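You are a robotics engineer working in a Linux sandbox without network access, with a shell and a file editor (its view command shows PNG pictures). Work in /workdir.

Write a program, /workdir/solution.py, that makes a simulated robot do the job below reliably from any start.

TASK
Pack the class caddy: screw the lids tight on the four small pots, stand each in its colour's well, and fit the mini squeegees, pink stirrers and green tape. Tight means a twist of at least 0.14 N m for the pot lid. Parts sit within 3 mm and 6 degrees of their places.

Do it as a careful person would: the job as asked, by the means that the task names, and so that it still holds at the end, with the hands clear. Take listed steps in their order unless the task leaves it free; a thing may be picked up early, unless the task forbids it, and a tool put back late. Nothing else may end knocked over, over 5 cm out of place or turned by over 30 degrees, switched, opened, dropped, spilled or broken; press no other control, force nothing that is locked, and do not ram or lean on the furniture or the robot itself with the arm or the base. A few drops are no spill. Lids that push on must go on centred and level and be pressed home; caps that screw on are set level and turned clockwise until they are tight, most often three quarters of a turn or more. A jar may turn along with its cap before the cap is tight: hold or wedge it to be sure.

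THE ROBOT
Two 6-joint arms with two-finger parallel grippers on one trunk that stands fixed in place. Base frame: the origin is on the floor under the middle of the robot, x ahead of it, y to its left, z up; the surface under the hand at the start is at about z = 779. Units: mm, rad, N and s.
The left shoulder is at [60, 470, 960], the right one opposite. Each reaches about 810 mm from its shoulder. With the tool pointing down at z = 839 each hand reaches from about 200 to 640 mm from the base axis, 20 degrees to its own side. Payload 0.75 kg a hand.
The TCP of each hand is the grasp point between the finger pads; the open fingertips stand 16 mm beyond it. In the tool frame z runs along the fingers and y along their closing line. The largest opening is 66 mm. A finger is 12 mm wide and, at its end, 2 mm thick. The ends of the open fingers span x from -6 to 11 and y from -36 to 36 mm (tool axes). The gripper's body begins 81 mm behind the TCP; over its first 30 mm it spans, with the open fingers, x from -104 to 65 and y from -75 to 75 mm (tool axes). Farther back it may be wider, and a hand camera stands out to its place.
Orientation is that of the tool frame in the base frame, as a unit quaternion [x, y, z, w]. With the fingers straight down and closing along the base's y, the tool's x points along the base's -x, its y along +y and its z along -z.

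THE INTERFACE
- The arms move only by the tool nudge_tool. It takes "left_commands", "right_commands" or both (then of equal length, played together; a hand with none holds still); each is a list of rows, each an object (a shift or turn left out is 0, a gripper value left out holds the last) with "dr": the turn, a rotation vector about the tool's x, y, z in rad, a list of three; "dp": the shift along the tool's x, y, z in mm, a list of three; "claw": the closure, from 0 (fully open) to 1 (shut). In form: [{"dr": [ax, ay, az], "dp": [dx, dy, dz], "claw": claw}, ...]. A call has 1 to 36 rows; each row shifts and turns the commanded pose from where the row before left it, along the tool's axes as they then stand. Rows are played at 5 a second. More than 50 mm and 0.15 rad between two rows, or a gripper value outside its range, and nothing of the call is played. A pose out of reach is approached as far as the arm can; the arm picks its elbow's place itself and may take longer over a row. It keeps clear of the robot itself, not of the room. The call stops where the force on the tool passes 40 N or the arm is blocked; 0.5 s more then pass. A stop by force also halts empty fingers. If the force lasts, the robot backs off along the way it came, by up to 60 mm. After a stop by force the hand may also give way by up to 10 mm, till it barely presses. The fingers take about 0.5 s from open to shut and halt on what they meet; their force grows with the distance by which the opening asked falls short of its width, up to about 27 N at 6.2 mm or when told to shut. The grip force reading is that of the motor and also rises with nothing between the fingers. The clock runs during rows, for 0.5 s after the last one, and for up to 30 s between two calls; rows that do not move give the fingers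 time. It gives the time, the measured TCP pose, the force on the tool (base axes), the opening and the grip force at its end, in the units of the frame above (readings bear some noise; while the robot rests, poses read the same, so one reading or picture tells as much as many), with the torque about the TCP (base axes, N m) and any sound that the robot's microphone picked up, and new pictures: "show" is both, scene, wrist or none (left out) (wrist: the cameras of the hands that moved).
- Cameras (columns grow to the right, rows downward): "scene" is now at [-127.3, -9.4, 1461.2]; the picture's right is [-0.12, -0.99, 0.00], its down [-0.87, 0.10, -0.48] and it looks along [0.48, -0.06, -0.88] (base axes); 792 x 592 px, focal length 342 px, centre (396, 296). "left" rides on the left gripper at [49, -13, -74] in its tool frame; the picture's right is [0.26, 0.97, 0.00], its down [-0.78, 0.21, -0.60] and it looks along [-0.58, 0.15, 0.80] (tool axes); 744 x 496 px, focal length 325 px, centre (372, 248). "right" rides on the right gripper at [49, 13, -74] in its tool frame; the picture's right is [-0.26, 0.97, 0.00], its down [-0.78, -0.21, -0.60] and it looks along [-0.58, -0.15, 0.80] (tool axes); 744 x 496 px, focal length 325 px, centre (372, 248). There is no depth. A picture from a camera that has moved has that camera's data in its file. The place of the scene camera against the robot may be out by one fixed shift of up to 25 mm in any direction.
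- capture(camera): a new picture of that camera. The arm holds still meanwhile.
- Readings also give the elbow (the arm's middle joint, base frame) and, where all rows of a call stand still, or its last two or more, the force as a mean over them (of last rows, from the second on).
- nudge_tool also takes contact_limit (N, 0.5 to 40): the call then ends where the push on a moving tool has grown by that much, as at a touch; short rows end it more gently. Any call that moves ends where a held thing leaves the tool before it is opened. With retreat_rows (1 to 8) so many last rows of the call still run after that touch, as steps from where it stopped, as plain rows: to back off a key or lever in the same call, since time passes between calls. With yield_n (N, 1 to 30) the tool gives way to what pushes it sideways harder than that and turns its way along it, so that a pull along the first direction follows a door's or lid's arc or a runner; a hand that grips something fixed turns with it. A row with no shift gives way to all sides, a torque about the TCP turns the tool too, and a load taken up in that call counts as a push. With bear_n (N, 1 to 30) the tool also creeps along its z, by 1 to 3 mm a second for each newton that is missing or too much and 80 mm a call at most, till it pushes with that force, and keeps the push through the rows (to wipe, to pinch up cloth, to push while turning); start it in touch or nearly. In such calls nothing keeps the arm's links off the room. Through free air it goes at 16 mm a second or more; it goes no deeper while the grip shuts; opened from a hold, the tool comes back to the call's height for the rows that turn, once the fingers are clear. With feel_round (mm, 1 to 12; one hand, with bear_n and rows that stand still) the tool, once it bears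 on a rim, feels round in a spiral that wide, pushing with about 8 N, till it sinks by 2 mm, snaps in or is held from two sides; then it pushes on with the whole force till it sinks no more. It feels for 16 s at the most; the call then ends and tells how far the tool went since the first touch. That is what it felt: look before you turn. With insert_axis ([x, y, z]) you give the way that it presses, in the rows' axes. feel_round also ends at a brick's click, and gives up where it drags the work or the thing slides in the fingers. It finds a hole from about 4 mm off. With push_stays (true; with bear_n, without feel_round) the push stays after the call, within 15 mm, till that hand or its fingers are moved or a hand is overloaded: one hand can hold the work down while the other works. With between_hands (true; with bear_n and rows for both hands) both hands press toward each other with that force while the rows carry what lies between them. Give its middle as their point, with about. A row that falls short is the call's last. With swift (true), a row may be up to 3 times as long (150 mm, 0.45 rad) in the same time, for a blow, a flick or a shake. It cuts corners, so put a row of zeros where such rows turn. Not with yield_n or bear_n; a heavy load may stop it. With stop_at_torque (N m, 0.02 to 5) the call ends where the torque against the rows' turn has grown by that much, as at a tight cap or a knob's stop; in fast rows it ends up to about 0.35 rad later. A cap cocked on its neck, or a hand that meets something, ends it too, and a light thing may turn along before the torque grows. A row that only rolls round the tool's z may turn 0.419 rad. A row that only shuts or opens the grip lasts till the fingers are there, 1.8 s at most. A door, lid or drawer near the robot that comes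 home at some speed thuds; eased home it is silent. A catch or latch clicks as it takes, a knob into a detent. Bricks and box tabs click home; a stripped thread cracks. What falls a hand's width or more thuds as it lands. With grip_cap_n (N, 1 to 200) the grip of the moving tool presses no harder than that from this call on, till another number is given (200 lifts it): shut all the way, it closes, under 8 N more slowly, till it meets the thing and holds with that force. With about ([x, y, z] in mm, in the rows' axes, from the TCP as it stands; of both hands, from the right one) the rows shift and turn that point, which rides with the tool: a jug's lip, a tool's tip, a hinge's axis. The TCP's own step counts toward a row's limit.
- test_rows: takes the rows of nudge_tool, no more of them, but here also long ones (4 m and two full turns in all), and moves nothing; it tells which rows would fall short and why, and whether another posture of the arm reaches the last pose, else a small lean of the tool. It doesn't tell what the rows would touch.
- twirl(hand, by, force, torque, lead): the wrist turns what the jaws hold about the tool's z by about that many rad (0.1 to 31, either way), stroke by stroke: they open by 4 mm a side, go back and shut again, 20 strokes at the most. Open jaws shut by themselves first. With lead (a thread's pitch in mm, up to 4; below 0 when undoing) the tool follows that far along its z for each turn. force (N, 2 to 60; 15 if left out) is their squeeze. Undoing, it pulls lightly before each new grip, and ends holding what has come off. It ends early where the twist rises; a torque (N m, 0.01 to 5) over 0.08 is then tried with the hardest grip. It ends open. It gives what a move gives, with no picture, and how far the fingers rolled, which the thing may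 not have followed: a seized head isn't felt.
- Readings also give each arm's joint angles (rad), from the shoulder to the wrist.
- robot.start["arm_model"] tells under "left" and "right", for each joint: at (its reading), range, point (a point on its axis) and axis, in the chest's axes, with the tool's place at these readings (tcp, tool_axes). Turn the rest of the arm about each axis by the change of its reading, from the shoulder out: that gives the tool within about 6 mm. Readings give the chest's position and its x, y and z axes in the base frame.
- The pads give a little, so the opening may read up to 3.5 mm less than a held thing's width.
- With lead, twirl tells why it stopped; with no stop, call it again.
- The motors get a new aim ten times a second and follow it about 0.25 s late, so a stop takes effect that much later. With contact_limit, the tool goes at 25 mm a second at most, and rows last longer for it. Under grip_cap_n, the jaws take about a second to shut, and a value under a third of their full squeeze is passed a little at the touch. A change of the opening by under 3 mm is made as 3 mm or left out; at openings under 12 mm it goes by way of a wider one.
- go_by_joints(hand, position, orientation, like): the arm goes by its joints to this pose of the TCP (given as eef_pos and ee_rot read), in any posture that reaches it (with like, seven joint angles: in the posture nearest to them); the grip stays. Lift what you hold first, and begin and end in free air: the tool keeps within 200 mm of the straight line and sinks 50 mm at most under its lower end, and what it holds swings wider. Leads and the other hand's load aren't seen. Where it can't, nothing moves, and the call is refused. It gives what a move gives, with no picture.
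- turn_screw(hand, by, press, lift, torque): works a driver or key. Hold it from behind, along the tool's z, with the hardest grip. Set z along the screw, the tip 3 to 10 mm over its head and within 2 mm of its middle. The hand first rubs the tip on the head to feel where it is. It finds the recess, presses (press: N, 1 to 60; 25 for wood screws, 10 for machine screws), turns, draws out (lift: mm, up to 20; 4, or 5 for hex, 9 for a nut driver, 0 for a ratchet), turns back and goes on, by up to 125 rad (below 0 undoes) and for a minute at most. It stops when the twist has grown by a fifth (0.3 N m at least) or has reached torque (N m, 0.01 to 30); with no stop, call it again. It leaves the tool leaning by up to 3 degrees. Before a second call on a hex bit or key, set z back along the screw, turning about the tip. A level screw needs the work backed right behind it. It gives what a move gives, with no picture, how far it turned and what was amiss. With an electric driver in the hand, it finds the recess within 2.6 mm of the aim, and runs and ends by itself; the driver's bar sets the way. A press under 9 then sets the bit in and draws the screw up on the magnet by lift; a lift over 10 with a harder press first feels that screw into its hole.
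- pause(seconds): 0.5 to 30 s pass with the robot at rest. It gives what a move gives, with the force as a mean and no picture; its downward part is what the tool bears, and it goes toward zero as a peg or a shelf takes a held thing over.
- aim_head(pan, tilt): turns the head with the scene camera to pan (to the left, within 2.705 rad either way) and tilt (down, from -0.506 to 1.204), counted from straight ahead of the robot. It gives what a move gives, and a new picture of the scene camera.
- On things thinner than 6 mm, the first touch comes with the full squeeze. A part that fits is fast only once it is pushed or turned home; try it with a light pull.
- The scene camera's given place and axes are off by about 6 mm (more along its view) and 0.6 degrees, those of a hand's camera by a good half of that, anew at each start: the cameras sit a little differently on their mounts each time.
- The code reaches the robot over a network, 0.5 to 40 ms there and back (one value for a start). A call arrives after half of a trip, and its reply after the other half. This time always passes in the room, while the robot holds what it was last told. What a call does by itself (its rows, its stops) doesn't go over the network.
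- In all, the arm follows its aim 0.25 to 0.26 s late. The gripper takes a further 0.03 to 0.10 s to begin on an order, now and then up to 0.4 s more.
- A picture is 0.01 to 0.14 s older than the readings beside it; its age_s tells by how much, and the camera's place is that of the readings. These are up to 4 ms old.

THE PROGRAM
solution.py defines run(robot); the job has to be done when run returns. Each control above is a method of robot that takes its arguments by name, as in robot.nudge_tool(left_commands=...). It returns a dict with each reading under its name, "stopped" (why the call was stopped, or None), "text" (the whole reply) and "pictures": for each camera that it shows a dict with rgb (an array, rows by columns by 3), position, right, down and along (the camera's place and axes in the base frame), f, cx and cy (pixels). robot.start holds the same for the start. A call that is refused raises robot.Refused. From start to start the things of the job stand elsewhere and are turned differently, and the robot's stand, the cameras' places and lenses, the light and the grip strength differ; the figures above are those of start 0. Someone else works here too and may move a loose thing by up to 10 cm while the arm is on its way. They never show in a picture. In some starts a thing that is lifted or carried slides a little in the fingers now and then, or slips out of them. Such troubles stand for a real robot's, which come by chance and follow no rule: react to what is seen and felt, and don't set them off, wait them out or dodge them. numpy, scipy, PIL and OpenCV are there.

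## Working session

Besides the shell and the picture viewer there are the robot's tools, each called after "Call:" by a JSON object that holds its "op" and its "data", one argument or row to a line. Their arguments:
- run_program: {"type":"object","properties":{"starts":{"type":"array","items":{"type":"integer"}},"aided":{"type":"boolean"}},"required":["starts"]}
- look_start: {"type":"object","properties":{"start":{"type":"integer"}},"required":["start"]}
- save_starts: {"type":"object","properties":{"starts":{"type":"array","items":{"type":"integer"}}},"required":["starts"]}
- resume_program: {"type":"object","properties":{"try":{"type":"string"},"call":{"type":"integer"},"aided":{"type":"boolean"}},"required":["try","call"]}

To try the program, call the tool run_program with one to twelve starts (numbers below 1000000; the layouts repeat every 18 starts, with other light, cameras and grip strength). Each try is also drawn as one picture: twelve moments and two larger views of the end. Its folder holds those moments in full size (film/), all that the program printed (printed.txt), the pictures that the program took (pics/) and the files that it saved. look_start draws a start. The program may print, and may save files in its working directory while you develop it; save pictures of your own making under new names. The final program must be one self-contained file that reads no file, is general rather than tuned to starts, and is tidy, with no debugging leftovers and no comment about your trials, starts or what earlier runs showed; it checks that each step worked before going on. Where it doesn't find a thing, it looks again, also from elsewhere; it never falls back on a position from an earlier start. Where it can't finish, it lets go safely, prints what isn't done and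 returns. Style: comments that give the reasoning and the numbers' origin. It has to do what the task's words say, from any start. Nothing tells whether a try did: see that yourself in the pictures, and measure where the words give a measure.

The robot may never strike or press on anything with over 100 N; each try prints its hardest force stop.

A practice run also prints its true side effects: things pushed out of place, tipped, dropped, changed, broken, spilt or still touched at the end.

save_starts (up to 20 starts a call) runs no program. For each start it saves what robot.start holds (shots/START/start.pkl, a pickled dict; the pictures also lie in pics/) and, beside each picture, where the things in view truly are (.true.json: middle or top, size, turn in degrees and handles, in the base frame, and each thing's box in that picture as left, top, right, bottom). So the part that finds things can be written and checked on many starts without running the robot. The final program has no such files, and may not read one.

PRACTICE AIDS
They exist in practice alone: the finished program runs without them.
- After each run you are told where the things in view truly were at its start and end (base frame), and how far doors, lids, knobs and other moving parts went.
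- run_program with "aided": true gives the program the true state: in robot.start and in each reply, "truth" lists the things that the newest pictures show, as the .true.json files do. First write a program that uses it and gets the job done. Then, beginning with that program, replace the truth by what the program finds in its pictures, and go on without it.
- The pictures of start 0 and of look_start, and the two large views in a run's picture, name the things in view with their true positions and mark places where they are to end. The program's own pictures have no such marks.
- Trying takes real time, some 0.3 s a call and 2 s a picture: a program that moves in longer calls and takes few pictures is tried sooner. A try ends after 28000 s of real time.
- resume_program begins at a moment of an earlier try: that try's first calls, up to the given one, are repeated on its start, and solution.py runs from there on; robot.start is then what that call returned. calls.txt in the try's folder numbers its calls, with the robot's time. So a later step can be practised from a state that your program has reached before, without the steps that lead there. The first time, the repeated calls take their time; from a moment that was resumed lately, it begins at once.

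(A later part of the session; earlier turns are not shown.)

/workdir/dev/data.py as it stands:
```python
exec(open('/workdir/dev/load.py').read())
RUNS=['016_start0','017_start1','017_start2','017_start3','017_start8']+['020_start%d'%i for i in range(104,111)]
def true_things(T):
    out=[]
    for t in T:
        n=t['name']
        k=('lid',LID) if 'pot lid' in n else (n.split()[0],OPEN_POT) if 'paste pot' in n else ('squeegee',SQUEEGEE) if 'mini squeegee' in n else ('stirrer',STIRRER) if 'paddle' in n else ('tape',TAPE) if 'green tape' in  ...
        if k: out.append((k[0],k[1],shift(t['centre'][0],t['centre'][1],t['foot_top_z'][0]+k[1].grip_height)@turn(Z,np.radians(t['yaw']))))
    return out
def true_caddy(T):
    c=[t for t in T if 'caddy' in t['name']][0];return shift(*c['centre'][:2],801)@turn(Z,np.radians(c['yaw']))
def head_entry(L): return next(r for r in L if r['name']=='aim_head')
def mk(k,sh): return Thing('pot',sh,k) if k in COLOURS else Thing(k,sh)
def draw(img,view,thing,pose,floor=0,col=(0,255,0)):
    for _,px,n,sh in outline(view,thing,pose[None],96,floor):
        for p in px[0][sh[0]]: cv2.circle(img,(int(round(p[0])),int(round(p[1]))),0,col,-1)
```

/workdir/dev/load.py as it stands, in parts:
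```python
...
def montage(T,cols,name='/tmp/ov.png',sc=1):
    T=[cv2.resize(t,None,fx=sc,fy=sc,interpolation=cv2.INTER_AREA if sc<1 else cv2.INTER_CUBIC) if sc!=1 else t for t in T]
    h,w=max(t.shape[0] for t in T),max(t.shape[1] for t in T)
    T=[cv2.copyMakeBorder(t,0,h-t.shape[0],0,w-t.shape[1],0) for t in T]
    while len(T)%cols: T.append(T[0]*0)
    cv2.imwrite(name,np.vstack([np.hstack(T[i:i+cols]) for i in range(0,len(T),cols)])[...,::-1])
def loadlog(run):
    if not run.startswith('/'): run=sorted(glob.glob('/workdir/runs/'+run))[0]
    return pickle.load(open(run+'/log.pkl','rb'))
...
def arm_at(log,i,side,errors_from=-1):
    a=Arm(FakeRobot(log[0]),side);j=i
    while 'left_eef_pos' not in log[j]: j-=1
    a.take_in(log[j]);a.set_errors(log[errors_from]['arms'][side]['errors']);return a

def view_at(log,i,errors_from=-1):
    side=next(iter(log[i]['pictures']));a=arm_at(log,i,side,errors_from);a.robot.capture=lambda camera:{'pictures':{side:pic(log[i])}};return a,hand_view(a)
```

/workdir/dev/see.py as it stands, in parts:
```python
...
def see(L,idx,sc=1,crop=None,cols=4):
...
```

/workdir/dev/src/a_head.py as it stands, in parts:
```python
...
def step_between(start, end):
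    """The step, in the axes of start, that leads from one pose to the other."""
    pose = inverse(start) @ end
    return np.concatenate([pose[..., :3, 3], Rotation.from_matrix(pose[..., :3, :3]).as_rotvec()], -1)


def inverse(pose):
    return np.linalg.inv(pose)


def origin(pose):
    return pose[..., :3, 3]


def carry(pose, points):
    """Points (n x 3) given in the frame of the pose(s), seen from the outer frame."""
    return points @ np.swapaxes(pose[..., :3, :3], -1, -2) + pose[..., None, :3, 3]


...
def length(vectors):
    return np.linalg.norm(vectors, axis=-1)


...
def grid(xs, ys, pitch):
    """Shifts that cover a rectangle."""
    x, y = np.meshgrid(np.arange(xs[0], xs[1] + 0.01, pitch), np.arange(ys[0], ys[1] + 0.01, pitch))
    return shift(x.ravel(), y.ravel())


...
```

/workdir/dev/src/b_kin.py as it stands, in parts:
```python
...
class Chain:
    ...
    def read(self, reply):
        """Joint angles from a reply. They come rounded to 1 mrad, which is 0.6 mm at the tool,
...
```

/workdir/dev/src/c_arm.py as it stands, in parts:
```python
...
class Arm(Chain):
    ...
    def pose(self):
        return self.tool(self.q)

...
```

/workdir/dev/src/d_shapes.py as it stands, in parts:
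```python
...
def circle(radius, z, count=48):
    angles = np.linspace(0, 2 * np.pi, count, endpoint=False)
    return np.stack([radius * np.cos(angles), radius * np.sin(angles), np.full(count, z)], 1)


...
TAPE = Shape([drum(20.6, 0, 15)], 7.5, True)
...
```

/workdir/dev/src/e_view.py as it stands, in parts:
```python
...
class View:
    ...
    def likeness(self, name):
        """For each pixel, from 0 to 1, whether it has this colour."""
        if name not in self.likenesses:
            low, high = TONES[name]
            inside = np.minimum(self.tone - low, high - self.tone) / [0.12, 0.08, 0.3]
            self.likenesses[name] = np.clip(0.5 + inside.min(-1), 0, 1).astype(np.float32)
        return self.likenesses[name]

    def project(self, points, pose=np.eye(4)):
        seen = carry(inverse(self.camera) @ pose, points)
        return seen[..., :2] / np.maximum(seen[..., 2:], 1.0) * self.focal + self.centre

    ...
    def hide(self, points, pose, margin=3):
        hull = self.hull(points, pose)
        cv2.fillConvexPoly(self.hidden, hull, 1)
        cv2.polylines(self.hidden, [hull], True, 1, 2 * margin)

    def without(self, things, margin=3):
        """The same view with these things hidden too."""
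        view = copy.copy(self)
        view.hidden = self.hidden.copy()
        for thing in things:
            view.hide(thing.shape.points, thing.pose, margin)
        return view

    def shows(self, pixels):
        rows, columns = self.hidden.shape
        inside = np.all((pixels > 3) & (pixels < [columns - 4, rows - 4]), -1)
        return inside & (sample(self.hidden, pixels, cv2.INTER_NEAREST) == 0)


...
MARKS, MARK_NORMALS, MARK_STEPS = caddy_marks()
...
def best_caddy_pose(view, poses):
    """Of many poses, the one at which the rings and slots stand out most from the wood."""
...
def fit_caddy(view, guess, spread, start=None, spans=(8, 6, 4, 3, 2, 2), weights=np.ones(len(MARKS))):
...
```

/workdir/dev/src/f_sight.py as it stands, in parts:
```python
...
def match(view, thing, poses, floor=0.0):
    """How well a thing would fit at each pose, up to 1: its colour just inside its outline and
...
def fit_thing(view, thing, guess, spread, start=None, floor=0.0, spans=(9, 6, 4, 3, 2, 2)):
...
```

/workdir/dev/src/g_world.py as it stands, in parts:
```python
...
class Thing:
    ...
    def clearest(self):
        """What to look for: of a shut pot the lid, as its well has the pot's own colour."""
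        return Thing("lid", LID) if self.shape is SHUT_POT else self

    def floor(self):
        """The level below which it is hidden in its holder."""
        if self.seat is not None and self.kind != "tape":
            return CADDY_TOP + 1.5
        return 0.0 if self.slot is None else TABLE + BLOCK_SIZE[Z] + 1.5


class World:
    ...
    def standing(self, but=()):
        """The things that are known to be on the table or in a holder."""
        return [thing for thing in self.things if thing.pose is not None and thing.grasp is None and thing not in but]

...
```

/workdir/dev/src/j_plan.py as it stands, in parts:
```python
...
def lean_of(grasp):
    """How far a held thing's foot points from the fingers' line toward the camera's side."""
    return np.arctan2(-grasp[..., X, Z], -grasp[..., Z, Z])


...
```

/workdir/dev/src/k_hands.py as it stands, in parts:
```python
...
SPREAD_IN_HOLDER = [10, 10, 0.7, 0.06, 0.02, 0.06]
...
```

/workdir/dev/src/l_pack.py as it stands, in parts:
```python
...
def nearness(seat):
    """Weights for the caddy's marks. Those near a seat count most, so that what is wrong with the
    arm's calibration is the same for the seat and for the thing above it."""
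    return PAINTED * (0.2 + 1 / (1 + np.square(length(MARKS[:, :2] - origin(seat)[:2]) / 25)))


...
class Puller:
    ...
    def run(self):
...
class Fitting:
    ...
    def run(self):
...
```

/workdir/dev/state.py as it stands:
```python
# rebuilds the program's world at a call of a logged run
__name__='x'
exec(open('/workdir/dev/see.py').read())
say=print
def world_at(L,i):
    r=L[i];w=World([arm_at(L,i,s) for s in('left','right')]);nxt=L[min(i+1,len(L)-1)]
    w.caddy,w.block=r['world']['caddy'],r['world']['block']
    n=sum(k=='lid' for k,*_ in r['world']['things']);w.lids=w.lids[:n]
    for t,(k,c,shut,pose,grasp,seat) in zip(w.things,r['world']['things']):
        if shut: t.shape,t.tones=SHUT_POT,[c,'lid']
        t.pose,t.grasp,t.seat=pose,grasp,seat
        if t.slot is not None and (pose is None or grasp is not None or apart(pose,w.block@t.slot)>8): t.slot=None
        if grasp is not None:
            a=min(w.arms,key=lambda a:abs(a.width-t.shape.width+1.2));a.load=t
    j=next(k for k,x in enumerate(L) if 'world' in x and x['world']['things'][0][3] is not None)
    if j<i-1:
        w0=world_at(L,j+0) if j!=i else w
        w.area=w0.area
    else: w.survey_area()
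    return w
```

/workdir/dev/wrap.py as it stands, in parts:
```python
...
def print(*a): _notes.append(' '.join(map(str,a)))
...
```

```bash
cd /workdir; cat > dev/rel.py <<'E'
# rel.py RUNGLOB... : every release of a thin part in the caddy: state before, arm's jump, tilt after
exec(open('/workdir/dev/data.py').read())
def near(L,i,p):
    for j in range(i,-1,-1):
        if any('caddy' in t['name'] for t in L[j].get('truth',[])): C=true_caddy(L[j]['truth']);break
    ts=[t for t in L[i].get('truth',[]) if ('mini sq' in t['name'] or 'paddle' in t['name']) and length(np.array(t['centre'])[:2]-p[:2])<14]
    return (ts[0]['name'][:4],carry(inverse(C),np.array([ts[0]['centre']]))[0]-[0,38,0],ts[0]['tilt'],C) if ts else None
def releases(run):
    L=loadlog(run)
    for i,r in enumerate(L):
        st=r['stack']
        if 'let_go' in st and 'put_down' not in st and 'relax' in st or ('let_go' in st and 'put_down' not in st and 'let_go' not in L[i-1]['stack']):
            if 'let_go' in L[i-1]['stack']: continue
            s=next(k[:-9] for k in r['args'] if k.endswith('commands'));j=i
            while 'let_go' in L[j+1]['stack']: j+=1
            A=[arm_at(L,k,s) for k in(i-1,j-2,j-1)];held=[g for k,c,sh,p,g,se in r['world']['things'] if g is not None]
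            if not held: continue
            p=origin(A[0].pose@held[0]);b,m,a=near(L,i-1,p),near(L,j-2,p),near(L,j,p)
            if b and a and m:
                R=inverse(b[3])[:3,:3]
                yield run[-11:],i,s[0],b[0],lean_of(held[0]),m[1][1:],m[2],R@(origin(A[1].pose)-origin(A[0].pose)),R@(origin(A[2].pose)-origin(A[1].pose)),a[1][1],a[2]
if __name__=='__main__':
  rows=[x for g in sys.argv[1:] for run in sorted(glob.glob('/workdir/runs/'+g)) for x in releases(run)]
  for x in sorted(rows,key=lambda x:(x[3],x[-1])): print('%s %d %s %s lean %.2f before y %.1f z %.0f t%d'%(*x[:5],*x[5],x[6]),'relax',x[7].round(1),'open',x[8].round(1),'-> y %.1f t%d'%x[9:])
E
python3 dev/rel.py '034_*' '033_*' | cut -c1-150
```

```text
034_start18 644 l mini lean -0.05 before y -1.3 z 12 t0 relax [ 0.  -0.3  1. ] open [ 0.   0.1 -1.6] -> y -0.3 t0
034_start24 504 l mini lean 0.80 before y 0.7 z 11 t0 relax [-0.   0.5  0.5] open [ 0.6 -0.1 -0.1] -> y 0.7 t0
034_start24 601 l mini lean 0.56 before y -0.8 z 12 t0 relax [-0.3  0.3  1.2] open [0.6 0.5 0.2] -> y -0.7 t0
034_start27 903 l mini lean 0.33 before y -0.7 z 12 t0 relax [-0.4 -0.4  1.3] open [ 0.6 -0.4  0. ] -> y -0.7 t0
034_start27 950 l mini lean 0.67 before y -0.8 z 11 t1 relax [ 0.1 -0.3  0.1] open [-0.2 -0.1  0.1] -> y -0.8 t0
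/034_start3 674 r mini lean 0.57 before y 0.2 z 11 t0 relax [-0.2  0.   0.5] open [0.1 0.2 0.1] -> y 0.2 t0
/034_start8 566 l mini lean 0.79 before y -0.6 z 11 t0 relax [-0.2 -0.  -0.2] open [ 0.2 -0.8 -0.8] -> y -0.6 t0
033_start18 1269 l mini lean 0.78 before y 0.5 z 11 t0 relax [ 0.1 -0.  -0.1] open [ 0.  -0.   0.1] -> y 0.5 t0
033_start19 1310 r mini lean 0.81 before y 1.0 z 11 t0 relax [ 0. -0. -0.] open [-0.4 -0.   0.9] -> y 0.0 t0
033_start19 1335 r mini lean 0.53 before y -1.0 z 11 t0 relax [ 0.1  0.  -0.1] open [ 0.  -0.4  0.2] -> y -1.0 t0
033_start22 1056 l mini lean 0.91 before y 0.1 z 11 t1 relax [ 0.1 -0.1  0. ] open [-0.3  0.4  0.4] -> y -0.9 t0
033_start23 2858 r mini lean 0.92 before y 0.2 z 12 t1 relax [ 0.2 -0.  -0.5] open [ 0.4 -0.   0.9] -> y -0.8 t0
034_start18 547 l mini lean 0.79 before y 0.8 z 11 t0 relax [0.1 0.2 0.2] open [-0.1 -0.3 -0.3] -> y -0.2 t1
034_start19 586 l mini lean 0.56 before y 1.0 z 11 t1 relax [ 0.1 -0.1 -0.1] open [ 0.3 -0.4 -0.2] -> y 1.0 t1
/034_start3 600 r mini lean 0.91 before y -0.3 z 11 t1 relax [ 0.5 -0.7 -1. ] open [0.  0.1 0.5] -> y -1.3 t1
/034_start3 778 r mini lean 0.56 before y 0.2 z 11 t0 relax [-0.2 -0.1 -0.2] open [-0.5 -1.3 -0.6] -> y -0.8 t1
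033_start18 2142 l mini lean 0.00 before y -1.4 z 11 t1 relax [-0.1  0.   0.1] open [0.  0.  0.1] -> y -1.2 t1
033_start23 1177 l mini lean -0.00 before y -2.0 z 11 t2 relax [-0.2  0.  -0.1] open [-0.2  0.3  0.1] -> y -1.0 t1
034_start24 931 l mini lean 0.20 before y 0.8 z 11 t1 relax [0.2 0.4 0.1] open [-0.5 -0.9 -1.4] -> y 0.8 t2
/034_start8 826 l mini lean 0.89 before y 0.1 z 13 t2 relax [-0.3  0.1  0.2] open [0.1 0.  0.2] -> y 0.1 t2
/034_start8 858 l mini lean 0.72 before y 0.1 z 11 t1 relax [0.1 0.1 0.2] open [0.5 0.4 0.8] -> y 0.1 t2
033_start22 2186 r mini lean -0.91 before y -0.1 z 12 t2 relax [-0.1  0.1  1.1] open [-0.1  0.1  0.2] -> y 0.7 t2
034_start27 562 l mini lean 0.79 before y 0.2 z 12 t0 relax [-0.4  0.3  0.8] open [-0.2 -0.9 -0.7] -> y -0.8 t3
034_start19 622 r mini lean 0.54 before y 1.0 z 11 t1 relax [ 0.5 -0.3  0.2] open [0.1 0.4 0.4] -> y -1.0 t4
034_start27 515 l mini lean 0.80 before y 0.4 z 12 t0 relax [ 0.3 -0.1  0.4] open [0.1 0.2 0.2] -> y -1.6 t4
034_start27 924 l mini lean 0.58 before y -0.8 z 11 t0 relax [-0.2 -0.7 -0.2] open [ 1.  -0.1  0.2] -> y 1.2 t4
/034_start8 613 l mini lean 0.91 before y 0.1 z 14 t1 relax [-0.   0.7  1.5] open [-0.2 -0.   0.3] -> y 1.1 t4
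/034_start8 766 l mini lean 0.83 before y -0.5 z 11 t0 relax [ 0.  -0.1 -0. ] open [ 1.  -0.6  0.2] -> y 0.5 t4
033_start18 1069 l mini lean 0.77 before y -0.2 z 11 t1 relax [-0.  -0.1  0.1] open [-0.3 -0.6 -0.5] -> y -2.2 t4
033_start18 1211 l mini lean -0.00 before y -1.4 z 12 t1 relax [-0.2 -0.2  0.5] open [0.1 0.1 0.2] -> y 1.6 t6
034_start18 604 l mini lean 0.77 before y -0.2 z 11 t0 relax [-0.  -0.2  0. ] open [0.1 0.5 0.4] -> y -2.2 t8
034_start19 550 r mini lean 0.79 before y 1.0 z 11 t2 relax [ 0.2 -0.1 -0.1] open [ 0.1 -0.   0.2] -> y 3.0 t8
034_start24 549 l mini lean 0.79 before y -0.7 z 11 t1 relax [-0.9 -0.2  0.4] open [1.2 0.  0. ] -> y 2.3 t8
034_start24 575 l mini lean 0.52 before y 0.1 z 12 t0 relax [-0.1  0.4 -0.4] open [-0.2  0.1 -0.3] -> y 3.0 t8
/034_start3 647 r mini lean 0.74 before y 0.5 z 11 t3 relax [ 0.4 -0.   0. ] open [-0.3 -0.1  0.2] -> y 1.5 t8
/034_start8 796 l mini lean 0.95 before y 0.1 z 11 t2 relax [-0.   0.2  0. ] open [-0.   0.   0.1] -> y 1.2 t8
033_start18 1105 l mini lean 0.00 before y -1.3 z 11 t2 relax [-0.1 -0.1  0. ] open [-0.  -0.   0.3] -> y -3.3 t8
033_start18 1144 l mini lean 0.00 before y -1.9 z 11 t5 relax [-0.  -0.1  0. ] open [-0.1  0.   0.1] -> y -2.9 t8
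033_start18 1183 l mini lean -0.00 before y -0.9 z 12 t5 relax [-0.1  0.1  0.3] open [ 0.  -0.   0.1] -> y -1.7 t8
033_start22 1102 r mini lean 0.89 before y -0.5 z 11 t1 relax [-0.3 -0.2  0.1] open [ 0.1 -0.   0.1] -> y 2.7 t8
033_start23 1130 l mini lean 0.91 before y -0.3 z 11 t1 relax [0.2 0.2 0.1] open [-0.  0.  0.] -> y 1.7 t8
033_start23 1152 l mini lean 0.00 before y 0.8 z 11 t1 relax [-0.1  0.1  0.3] open [-0.  -0.3  1.2] -> y -2.3 t8
034_start18 723 r padd lean 0.16 before y 0.7 z 33 t0 relax [-0.4  0.3  1. ] open [-0.2  0.1  0.6] -> y 0.7 t0
034_start19 646 r padd lean 0.01 before y -1.0 z 28 t0 relax [ 0.4 -0.8 -0.9] open [-0.2 -0.2  0.2] -> y -1.0 t0
034_start19 667 r padd lean 0.01 before y 0.0 z 28 t0 relax [-0.2  0.9  0.1] open [-0.2 -0.1  0. ] -> y 0.0 t0
034_start24 819 r padd lean 0.98 before y -0.6 z 28 t0 relax [-0.1 -0.2 -0.1] open [-0.1  0.5  0.9] -> y -0.6 t0
034_start24 846 r padd lean 0.63 before y 0.9 z 28 t1 relax [0.2 0.1 0.5] open [ 0.7 -0.1  0. ] -> y 0.9 t0
034_start27 743 r padd lean 0.79 before y 1.2 z 28 t1 relax [0.3 0.  0.3] open [-1.6  0.3  2.5] -> y 0.2 t0
033_start18 1300 r padd lean 0.25 before y 0.1 z 28 t0 relax [-0.2  0.1 -0.4] open [-0.  -0.4  0. ] -> y 0.1 t0
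033_start18 1335 r padd lean -0.12 before y 0.6 z 28 t1 relax [ 0.3 -0.2  0.7] open [-0.   0.4  0. ] -> y 0.6 t0
033_start19 1355 r padd lean 0.01 before y 0.0 z 28 t0 relax [-0.1  0.3 -0.1] open [ 0.1  0.  -0. ] -> y 0.0 t0
033_start22 1174 r padd lean 0.32 before y 0.3 z 28 t1 relax [ 0.1 -0.3  0.5] open [ 0.1  0.2 -0.1] -> y -0.7 t0
033_start23 1229 r padd lean 0.31 before y -0.5 z 28 t1 relax [ 0.  -0.   0.1] open [-0.3 -0.6  0.3] -> y -0.5 t0
033_start23 1251 r padd lean -0.12 before y 0.7 z 28 t0 relax [ 0.3  0.1 -0.2] open [-0.4 -0.1 -1.3] -> y 0.6 t0
034_start27 769 r padd lean 0.50 before y -0.2 z 28 t1 relax [-0.3  0.3  0.1] open [0.2 0.1 0.1] -> y 0.8 t1
/034_start3 700 r padd lean 0.17 before y -0.8 z 28 t1 relax [-0.4  0.5 -0.2] open [ 0.2 -0.5 -0.7] -> y -0.8 t1
/034_start3 722 r padd lean -0.13 before y -1.2 z 28 t0 relax [ 0.1 -0.1  0.1] open [-0.4 -0.2 -0. ] -> y -1.2 t1
/034_start8 635 r padd lean 0.51 before y 0.3 z 28 t1 relax [ 0.1 -0.2  0.2] open [-0.5 -0.1 -0.3] -> y -0.7 t1
/034_start8 890 r padd lean 0.50 before y 0.2 z 28 t1 relax [ 0.   0.3 -0.3] open [ 0.1 -0.2 -0.1] -> y -0.8 t1
033_start19 1376 r padd lean 0.00 before y 0.0 z 28 t1 relax [0. 0. 0.] open [-0.2  0.2  0.2] -> y -1.0 t1
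033_start22 1210 r padd lean -0.12 before y 1.3 z 28 t0 relax [-0.4  0.1 -0. ] open [0.1 0.  0.1] -> y 0.3 t1
034_start18 679 r padd lean 0.25 before y 0.6 z 28 t0 relax [-0.1  0.2 -0.1] open [-0.2 -0.5 -0.1] -> y -1.4 t2
034_start24 669 r padd lean 0.94 before y 0.4 z 28 t2 relax [ 0.5  0.2 -0.4] open [-0.7 -0.4  0.6] -> y 3.4 t6
034_start24 754 r padd lean 0.94 before y 0.4 z 28 t1 relax [-0.2  0.2  0.1] open [-0.1  0.3  0.8] -> y 3.4 t6
034_start27 624 r padd lean 0.74 before y 1.2 z 28 t3 relax [0.1 0.2 0.1] open [0.1 0.1 0.1] -> y 3.2 t6
034_start27 664 r padd lean 0.77 before y 0.2 z 28 t2 relax [ 0.1 -0.  -0. ] open [-0.5 -0.9 -0.7] -> y 3.2 t6
```

```bash
cd /workdir; grep -h -A12 'fit a tape' runs/034_start24/notes.txt | cut -c1-120 | head -24; grep -A8 'fit a stirrer at +103' runs/034_start8/notes.txt | cut -c1-140| head -14; cat > /tmp/m.py <<'E'
__name__='x'
exec(open('/workdir/dev/see.py').read())
ims=[]
for s in sys.argv[2:]:
    run,i=s.split(':');L=loadlog(run);i=int(i)
    while not L[i]['pictures']: i-=1
    see(L,[i],float(sys.argv[1]),None,1);ims.append(cv2.imread('/tmp/ov.png')[...,::-1])
montage(ims,min(len(ims),int(1860//ims[0].shape[1])))
E
cp /tmp/m.py dev/multi.py; python3 dev/multi.py 0.62 034_start24:865 034_start27:813 034_start8:653 034_start18:391 034_start18:416 034_start8:1017 034_start24:214 034_start27:298
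```

```text
[849 1228] fit a tape at +15 mm
[863 1261]   caddy fit 0.17857142857142858 15
[863 1261]   vantage [ 0  0 14]
[865 1262]   caddy fit 0.2235294117647059 19
[865 1262]   vantage [ 0  0 14]
fit a tape at +15 mm: the caddy is not where it was seen
[865 1262] SETBACK ['run', 'goes_in', 'aim']
[870 1266] fit a tape at +15 mm
[875 1281]   caddy fit 0.1951219512195122 16
[875 1281]   vantage [ 0  0 14]
[877 1282]   caddy fit 0.1686746987951807 14
[877 1282]   vantage [ 0  0 14]
fit a tape at +15 mm: the caddy is not where it was seen
[877 1282] SETBACK ['run', 'goes_in', 'aim']
[882 1287] fit a tape at +15 mm
[896 1308]   [-1.15  1.65 -1.88] [ 0.55  0.35 -5.94] home [ -0.79   1.99 -19.83] lean -0.61
[896 1308]   release [ -0.79   1.96 -19.83]
[900 1311]   seat tape [ 1.5   1.11  0.02  0.   -0.   -0.15] True
[900 1311] inspect the caddy
[904 1320]   seat red pot [-0.28  0.4   0.37 -0.   -0.    0.15] True
[904 1320]   seat yellow pot [-0.2  -0.3   0.38 -0.05  0.    0.16] True
[904 1320]   seat squeegee [ 1.2  -4.69  0.09  0.01  0.    0.01] False
[904 1320]   seat squeegee [ 0.2   0.35  0.17 -0.01  0.   -0.01] True
[907 1328]   seat white pot [-0.59 -0.37  0.22 -0.01  0.    0.15] True
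[638 964] fit a stirrer at +103 mm
[651 980]   caddy fit 0.6923076923076923 9
[651 980]   vantage [ 0  0 14]
[653 980]   caddy fit 0.5 9
[653 980]   vantage [ 0  0 14]
fit a stirrer at +103 mm: the caddy is not where it was seen
[653 980] SETBACK ['run', 'goes_in', 'aim']
[658 985] fit a stirrer at +103 mm
[662 994]   caddy fit 0.5 9
[662 994]   vantage [ 0  0 14]
[664 995]   caddy fit 0.5 9
[664 995]   vantage [ 0  0 14]
fit a stirrer at +103 mm: the caddy is not where it was seen
[664 995] SETBACK ['run', 'goes_in', 'aim']
```

View /tmp/ov.png

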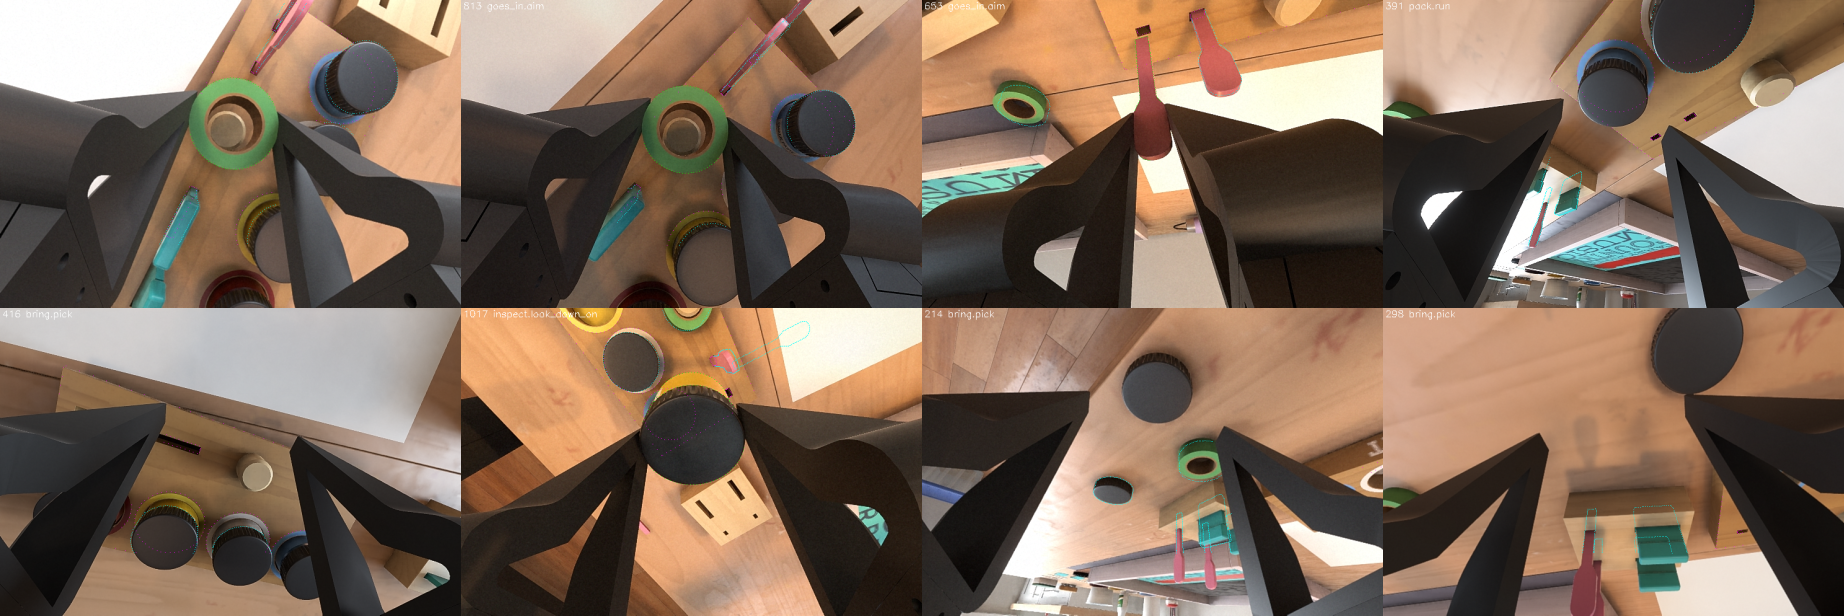

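```bash
cd /workdir; cat > /tmp/t.py <<'E'
exec(open('/workdir/dev/state.py').read())
T=[]
for run,i in(('034_start24',865),('034_start27',813)):
    L=loadlog(run);w=world_at(L,i);a,v=view_at(L,i);v.hide(TAPE.points,a.pose@w.tape.grasp);v=v.without(w.standing())
    start=best_caddy_pose(v,w.caddy@grid((-8,8),(-8,8),1));f=fit_caddy(v,w.caddy,[4,4,0.8,0.004,0.004,0.02],start,(5,4,3,2,2),nearness(w.tape.seats[0]))
    print(step_between(w.caddy,start),step_between(w.caddy,f.pose),f.support,f.count)
    img=cv2.resize(v.rgb,None,fx=2,fy=2,interpolation=cv2.INTER_CUBIC);img[cv2.resize(v.hidden,None,fx=2,fy=2)>0]//=2
    for pose,col in((w.caddy,(255,0,255)),(f.pose,(0,255,0))):
        px=v.project(MARKS,pose)
        for p in px[v.shows(px)]: cv2.circle(img,(int(2*p[0]+1),int(2*p[1]+1)),1,col,-1)
    T.append(img[0:800,450:1350])
L=loadlog('034_start18');i=391;w=world_at(L,i);a,v=view_at(L,i);t=w.pots[3];t.pose=w.caddy@t.seats[0];t.seat=t.seats[0];seen=t.clearest()
tries=grid((-24,24),(-24,24),3)@t.pose;m=match(v,seen,tries,t.floor());g=tries[m.argmax()];f=fit_thing(v,seen,g,SPREAD_IN_HOLDER,floor=t.floor());print(m.max(),step_between(t.pose,g),f.support,step_between(t.pose,f.pose),match(v,seen,f.pose[None],t.floor()))
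img=v.rgb.copy();draw(img,v,seen,f.pose,t.floor());lk=(np.dstack([v.likeness('lid')]*3)*255).astype(np.uint8)
T.append(np.vstack([cv2.resize(x[20:240,260:500],None,fx=1.8,fy=1.8) for x in(img,lk)]))
cv2.imwrite('/tmp/ov.png',cv2.resize(np.hstack([t[:790] for t in T]),None,fx=.8,fy=.8)[...,::-1])
E
python3 /tmp/t.py
```

```text
[8. 7. 0. 0. 0. 0.] [ 6.58  6.57  0.12  0.   -0.   -0.  ] 0.2235294117647059 19
[-3. -8.  0.  0.  0.  0.] [-0.02 -9.8   0.04  0.   -0.   -0.01] 0.2037037037037037 11
0.3912083301120079 [-0.  0.  0.  0.  0. -0.] 0.75 [ 0.1  -0.73  0.6   0.04  0.01  0.  ] [0.37]
```

View /tmp/ov.png

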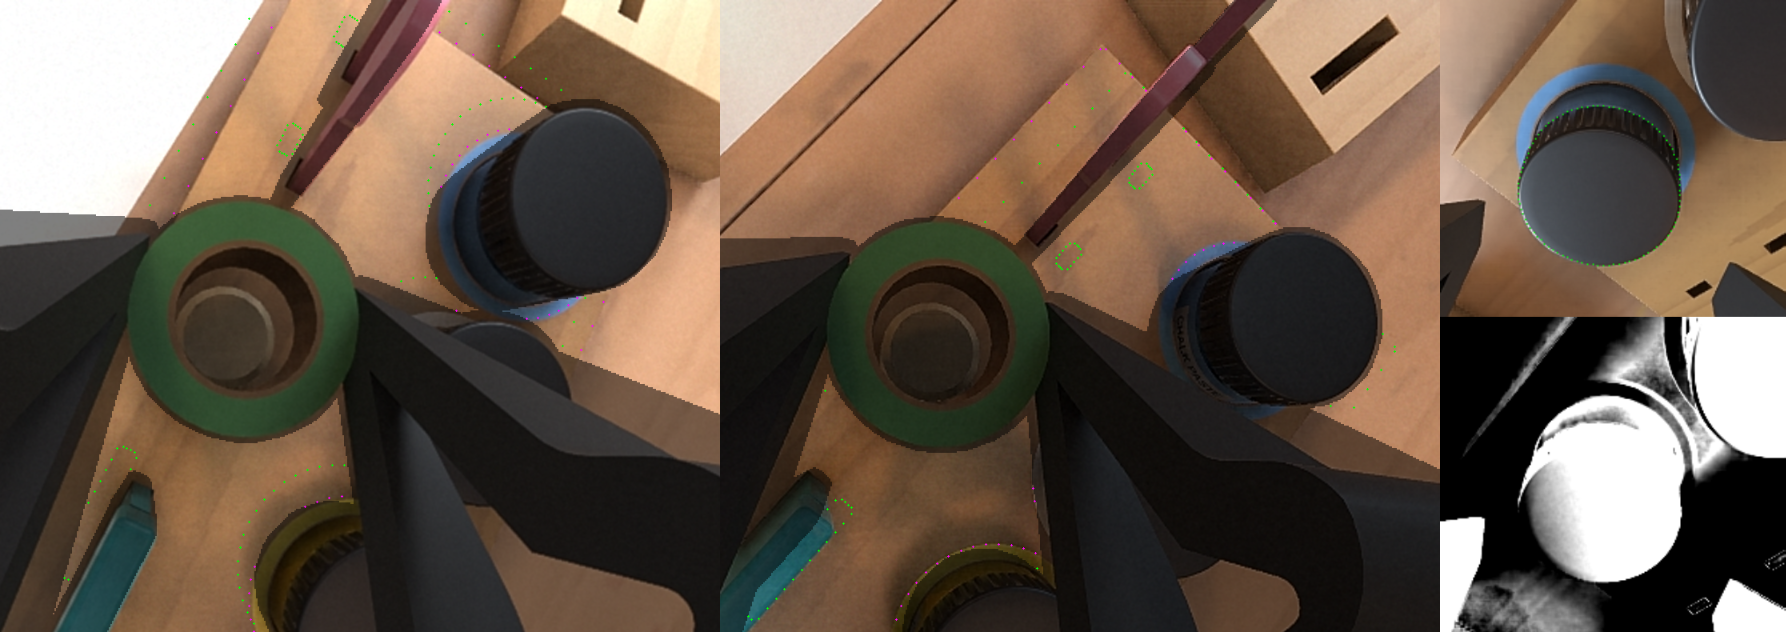

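```bash
cd /workdir; ls; wc -l dev/src/*.py; cat dev/src/a_head.py dev/src/b_kin.py dev/src/c_arm.py
```

```text
dev
pics
runs
shots
solution.py
start0
  110 dev/src/a_head.py
  101 dev/src/b_kin.py
  115 dev/src/c_arm.py
   94 dev/src/d_shapes.py
  192 dev/src/e_view.py
   79 dev/src/f_sight.py
  243 dev/src/g_world.py
   84 dev/src/h_calib.py
  130 dev/src/i_survey.py
  164 dev/src/j_plan.py
  179 dev/src/k_hands.py
  196 dev/src/l_pack.py
  205 dev/src/m_lids.py
   91 dev/src/n_job.py
 1983 total
"""Pack the class caddy with two arms.

Lengths are in mm and angles in rad. A pose is a 4 x 4 matrix; arrays of poses broadcast.
"""
import copy
import itertools
from collections import Counter
from contextlib import suppress
from functools import partial

import cv2
import numpy as np
from scipy.optimize import least_squares
from scipy.spatial import Delaunay
from scipy.spatial.transform import Rotation


class Setback(Exception):
    """A step did not work out; looking again and trying anew may help."""


# ---------------------------------------------------------------------------------------------
# Poses
# ---------------------------------------------------------------------------------------------

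X, Y, Z = 0, 1, 2


def shift(x=0.0, y=0.0, z=0.0):
    xyz = np.stack(np.broadcast_arrays(x, y, z), -1)
    pose = np.tile(np.eye(4), xyz.shape[:-1] + (1, 1))
    pose[..., :3, 3] = xyz
    return pose


def turn(axis, angle):
    i, j = (axis + 1) % 3, (axis + 2) % 3
    pose = np.tile(np.eye(4), np.shape(angle) + (1, 1))
    pose[..., i, i] = pose[..., j, j] = np.cos(angle)
    pose[..., j, i], pose[..., i, j] = np.sin(angle), -np.sin(angle)
    return pose


def frame(position, axes):
    pose = np.eye(4)
    pose[:3, :3], pose[:3, 3] = axes, position
    return pose


def step_pose(step):
    """The pose for a step of six numbers: a shift and a rotation vector."""
    return frame(step[:3], cv2.Rodrigues(np.array(step[3:], float))[0])


def step_between(start, end):
    """The step, in the axes of start, that leads from one pose to the other."""
    pose = inverse(start) @ end
    return np.concatenate([pose[..., :3, 3], Rotation.from_matrix(pose[..., :3, :3]).as_rotvec()], -1)


def inverse(pose):
    return np.linalg.inv(pose)


def origin(pose):
    return pose[..., :3, 3]


def carry(pose, points):
    """Points (n x 3) given in the frame of the pose(s), seen from the outer frame."""
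    return points @ np.swapaxes(pose[..., :3, :3], -1, -2) + pose[..., None, :3, 3]


def yaw_of(pose):
    return np.arctan2(pose[..., Y, X], pose[..., X, X])


def tilt_of(pose):
    return np.arccos(np.clip(pose[..., Z, Z], -1, 1))


def length(vectors):
    return np.linalg.norm(vectors, axis=-1)


def unit(vectors):
    return vectors / np.maximum(length(vectors), 1e-9)[..., None]


def apart(a, b):
    """Distance between two poses along the table."""
    return length(origin(a)[..., :2] - origin(b)[..., :2])


def grid(xs, ys, pitch):
    """Shifts that cover a rectangle."""
    x, y = np.meshgrid(np.arange(xs[0], xs[1] + 0.01, pitch), np.arange(ys[0], ys[1] + 0.01, pitch))
    return shift(x.ravel(), y.ravel())


def combine(outer, inner):
    """Every pose of one array after every pose of another."""
    return (outer[:, None] @ inner).reshape(-1, 4, 4)


def spins(count):
    return turn(Z, np.arange(count) * 2 * np.pi / count)


DOWN = turn(Y, np.pi)  # the tool with its fingers straight down


# ---------------------------------------------------------------------------------------------
# Kinematics
# ---------------------------------------------------------------------------------------------

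# Links as robot.start["arm_model"] gives them; the upper arm is cranked by 59.55 mm.
CRANK, UPPER_ARM, FOREARM, HAND = 59.55, 300.0, 300.0, 199.7
UPPER_SPAN, CRANK_ANGLE = np.hypot(CRANK, UPPER_ARM), np.arctan2(CRANK, UPPER_ARM)
WAIST, SHOULDER, ELBOW, SWIVEL, WRIST, ROLL = range(6)
# The joints' ranges, less a margin. The elbow stays 0.28 rad and the wrist 0.2 rad short of
# straight: there the robot, which is sent poses and not angles, could choose another posture.
JOINT_MIN = np.array([-2.9, -1.7, CRANK_ANGLE + 0.28, -2.9, 0.2, -3.0])
JOINT_MAX = np.array([2.9, 1.18, 3.0, 2.9, 2.15, 3.0])
# How far a real arm is expected to differ from its model, after the task's figures: the place
# (3) and tilt (2) of its stand, its joints' zeros (6), its camera's place (3) and turn (3).
ERROR_SPREAD = np.array([8, 8, 12] + [0.01] * 2 + [0.05] * 6 + [2.5, 2.5, 6] + [0.005] * 3)


def tool_reading(reply, side):
    return frame(reply[side + "_eef_pos"], Rotation.from_quat(reply[side + "_ee_rot"]).as_matrix())


def camera_reading(picture):
    axes = np.transpose([picture["right"], picture["down"], picture["along"]])
    return frame(picture["position"], Rotation.from_matrix(axes).as_matrix())


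class Chain:
    """One arm's geometry, both as the robot believes it and as calibrated."""

    def __init__(self, side, start):
        model = start["arm_model"][side]
        self.side = side
        self.shoulder = np.round(np.add(start["chest position"], model["point"][1]))
        handed = np.sign(model["axis"][0][Z])  # the left arm counts its turning joints the other way
        self.signs = np.array([handed, 1, 1, handed, 1, handed])
        self.given_mount = inverse(tool_reading(start, side)) @ camera_reading(start["pictures"][side])
        self.set_errors(np.zeros(len(ERROR_SPREAD)))

    def set_errors(self, errors):
        self.errors = errors
        self.stand = step_pose(np.r_[self.shoulder + errors[:3], errors[3:5], 0])
        self.zeros = errors[5:11]
        self.mount = self.given_mount @ step_pose(errors[11:])

    @staticmethod
    def links(q):
        """Frames of the elbow and of the tool, from the shoulder."""
        q = np.moveaxis(q, -1, 0)
        elbow = turn(Z, q[WAIST]) @ turn(Y, q[SHOULDER]) @ shift(CRANK, 0, UPPER_ARM) @ turn(Y, q[ELBOW])
        wrist = elbow @ shift(z=FOREARM) @ turn(Z, q[SWIVEL]) @ turn(Y, q[WRIST])
        return elbow, wrist @ turn(Z, q[ROLL]) @ shift(z=HAND)

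    def believed(self, q):
        return shift(*self.shoulder) @ self.links(q)[1]

    def elbow(self, q):
        return self.stand @ self.links(q + self.zeros)[0]

    def tool(self, q):
        return self.stand @ self.links(q + self.zeros)[1]

    def camera(self, q):
        return self.tool(q) @ self.mount

    def jacobian(self, q):
        """The tool's step, in its own axes, for each rad of each joint (6 x 6)."""
        return step_between(self.believed(q), self.believed(q + 1e-5 * np.eye(6))).T / 1e-5

    def read(self, reply):
        """Joint angles from a reply. They come rounded to 1 mrad, which is 0.6 mm at the tool,
        so they are blended with the pose reading; each weighs by the inverse of its rounding."""
        q = np.delete(reply[self.side + "_joint angles"], 2) * self.signs
        weights = np.array([10, 10, 10, 1500, 1500, 1500])
        rows = np.vstack([self.jacobian(q) * weights[:, None], 3000 * np.eye(6)])
        misfit = step_between(self.believed(q), tool_reading(reply, self.side)) * weights
        return q + np.linalg.lstsq(rows, np.r_[misfit, np.zeros(6)], rcond=None)[0]

    def solve(self, pose, pull_in=False):
        """Joint readings that put the real tool at the pose(s); NaN where there are none.
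        With pull_in, a pose that is too far out is brought in level toward the shoulder."""
        pose = inverse(self.stand) @ pose
        wrist = origin(pose) - HAND * pose[..., :3, Z]
        out, up = length(wrist[..., :2]), wrist[..., Z]
        straight, bent = UPPER_SPAN ** 2 + FOREARM ** 2, 2 * UPPER_SPAN * FOREARM
        if pull_in:
            reach = straight + bent * np.cos(JOINT_MIN[ELBOW] - CRANK_ANGLE + self.zeros[ELBOW] + 0.05)
            out = np.minimum(out, np.sqrt(np.maximum(reach - up ** 2, 1.0)))
        bend = np.arccos(np.clip((out ** 2 + up ** 2 - straight) / bent, -1, 1))
        rise = np.arctan2(out, up) - np.arctan2(FOREARM * np.sin(bend), UPPER_SPAN + FOREARM * np.cos(bend))
        waist = np.arctan2(wrist[..., Y], wrist[..., X])
        rest = turn(Y, -rise - bend) @ turn(Z, -waist) @ pose
        q = np.stack([waist, rise - CRANK_ANGLE, bend + CRANK_ANGLE,
                      np.arctan2(rest[..., Y, Z], rest[..., X, Z]), tilt_of(rest),
                      np.arctan2(rest[..., Z, Y], -rest[..., Z, X])], -1) - self.zeros
        return np.where(np.all((q >= JOINT_MIN) & (q <= JOINT_MAX), -1, keepdims=True), q, np.nan)


def reached(q):
    return ~np.isnan(q[..., 0])


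# ---------------------------------------------------------------------------------------------
# Driving an arm
# ---------------------------------------------------------------------------------------------

OPEN = 66.0
ROW_SHIFT, ROW_TURN, ROW_ROLL, CALL_ROWS = 45.0, 0.14, 0.4, 36  # just inside nudge_tool's limits
GENTLE = 0.35  # the share of these limits at which a hand moves close to things
# A joint sags under weight and stops short by friction, so its aim must lead it (rad). Both are
# measured in free air: upright (first row), and what is added for each rad of the shoulder's lean.
SAG = np.array([[0, -12.7, -7.5, 0, 0, 0], [0, -14.2, 0, 0, 0, 0]]) / 1000
FRICTION = np.array([[2.4, 10.7, 8.5, 3.2, 4, 2.4], [0, 7.5, 0, 0, 0, 0]]) / 1000
STIFFNESS = np.array([150, 230, 230, 60, 100, 10])  # N m per rad of lead, from the torque readings


class Halted(Setback):
    """The robot ended a move by itself."""


class Arm(Chain):
    """Moves in joint space, since that is where friction and the arm's errors are simple."""

    def __init__(self, robot, side):
        super().__init__(side, robot.start)
        self.robot = robot
        self.load = None  # the thing in the fingers
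        self.take_in(robot.start)
        self.aim_from_here()

    def take_in(self, reply):
        self.reply = reply
        self.q = self.read(reply)
        self.width = reply[self.side + "_width"]

    @property
    def pose(self):
        return self.tool(self.q)

    def lead(self, q, way):
        """For joints that are falling (way -1), at rest (0) or rising (1)."""
        return np.dot([1, q[SHOULDER]], SAG + way * FRICTION)

    def aim_from_here(self):
        self.aim, self.aim_q = tool_reading(self.reply, self.side), self.q.copy()

    def agree_on_aim(self):
        """Rows count from the robot's own aim, which it never tells. go_by_joints sets it outright."""
        aim_q = self.q + self.lead(self.q, 0)
        aim = self.believed(aim_q)
        self.take_in(self.robot.go_by_joints(hand=self.side, position=origin(aim).tolist(),
                                             orientation=Rotation.from_matrix(aim[:3, :3]).as_quat().tolist(),
                                             like=self.reply[self.side + "_joint angles"]))
        self.aim, self.aim_q = aim, aim_q

    def play(self, rows):
        for first in range(0, len(rows), CALL_ROWS):
            self.take_in(self.robot.nudge_tool(**{self.side + "_commands": rows[first:first + CALL_ROWS]}))
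            if self.reply["stopped"] or "out of reach" in self.reply["text"]:
                self.aim_from_here()  # near enough to back off by
                raise Halted(self.reply["stopped"] or f"the {self.side} hand fell short of its aim")

    def send(self, aims, pace=1.0):
        """Lead the motors' aim through these joint angles."""
        rows = []
        for aim_q in aims:
            only_roll = np.abs(aim_q - self.aim_q)[:ROLL].max() < 1e-9
            limits = pace * np.array([ROW_SHIFT, ROW_ROLL if only_roll else ROW_TURN])
            for count in itertools.count(1):
                poses = self.believed(np.linspace(self.aim_q, aim_q, count + 1))
                if np.all(length(step_between(poses[:-1], poses[1:]).reshape(-1, 2, 3)) <= limits):
                    break
            for pose in poses[1:]:
                # The robot rounds each row; doing so here keeps both counts of the aim the same.
                step = step_between(self.aim, pose)
                rows.append({"dp": step[:3].round(1).tolist(), "dr": step[3:].round(4).tolist()})
                self.aim = self.aim @ step_pose(rows[-1]["dp"] + rows[-1]["dr"])
            self.aim_q = aim_q
        self.play(rows + [{}] * (len(rows) > 2))  # after a longer move the arm needs a row to come to rest

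    def follow(self, path, pace=1.0):
        """Take the joints along a path, each aim leading its joint in the way that it is going."""
        at, lead, aims = self.q, self.aim_q - self.q, []
        for q in path:
            moves = np.abs(q - at) > 0.0007  # half a motor's count
            at, lead = np.where(moves, q, at), np.where(moves, self.lead(q, np.sign(q - at)), lead)
            aims.append(at + lead)
        self.send(aims, pace)

    def slide(self, pose):
        """Move the tool along a straight line. It ends about a mm astray, differently each time."""
        start = self.pose
        step = step_between(start, pose)
        count = int(max(length(step[:3]) / ROW_SHIFT, length(step[3:]) / ROW_TURN) / GENTLE) + 1
        path = self.solve(np.array([start @ step_pose(step * (i + 1) / count) for i in range(count)]))
        if not reached(path).all():
            raise Setback(f"the {self.side} arm does not reach there")
        self.follow(path)

    def settle(self, pose, within, tries=4):
        """Slide to a pose, and again while the tool is farther from it than this (in x, y and z)."""
        for _ in range(tries):
            self.slide(pose)
            if length((origin(self.pose) - origin(pose)) / within) < 1:
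                break

    def relax(self):
        """Stop pressing, so that the arm does not jump when it lets go of something."""
        self.send([self.q + self.lead(self.q, 0)])

    def holds(self, shape):
        return abs(self.width - shape.width + 1.2) < 3  # the pads give by about 1.2 mm

    def grip(self, width):
        self.play([{"claw": float(np.clip(1 - width / OPEN, 0, 1))}, {}])
```

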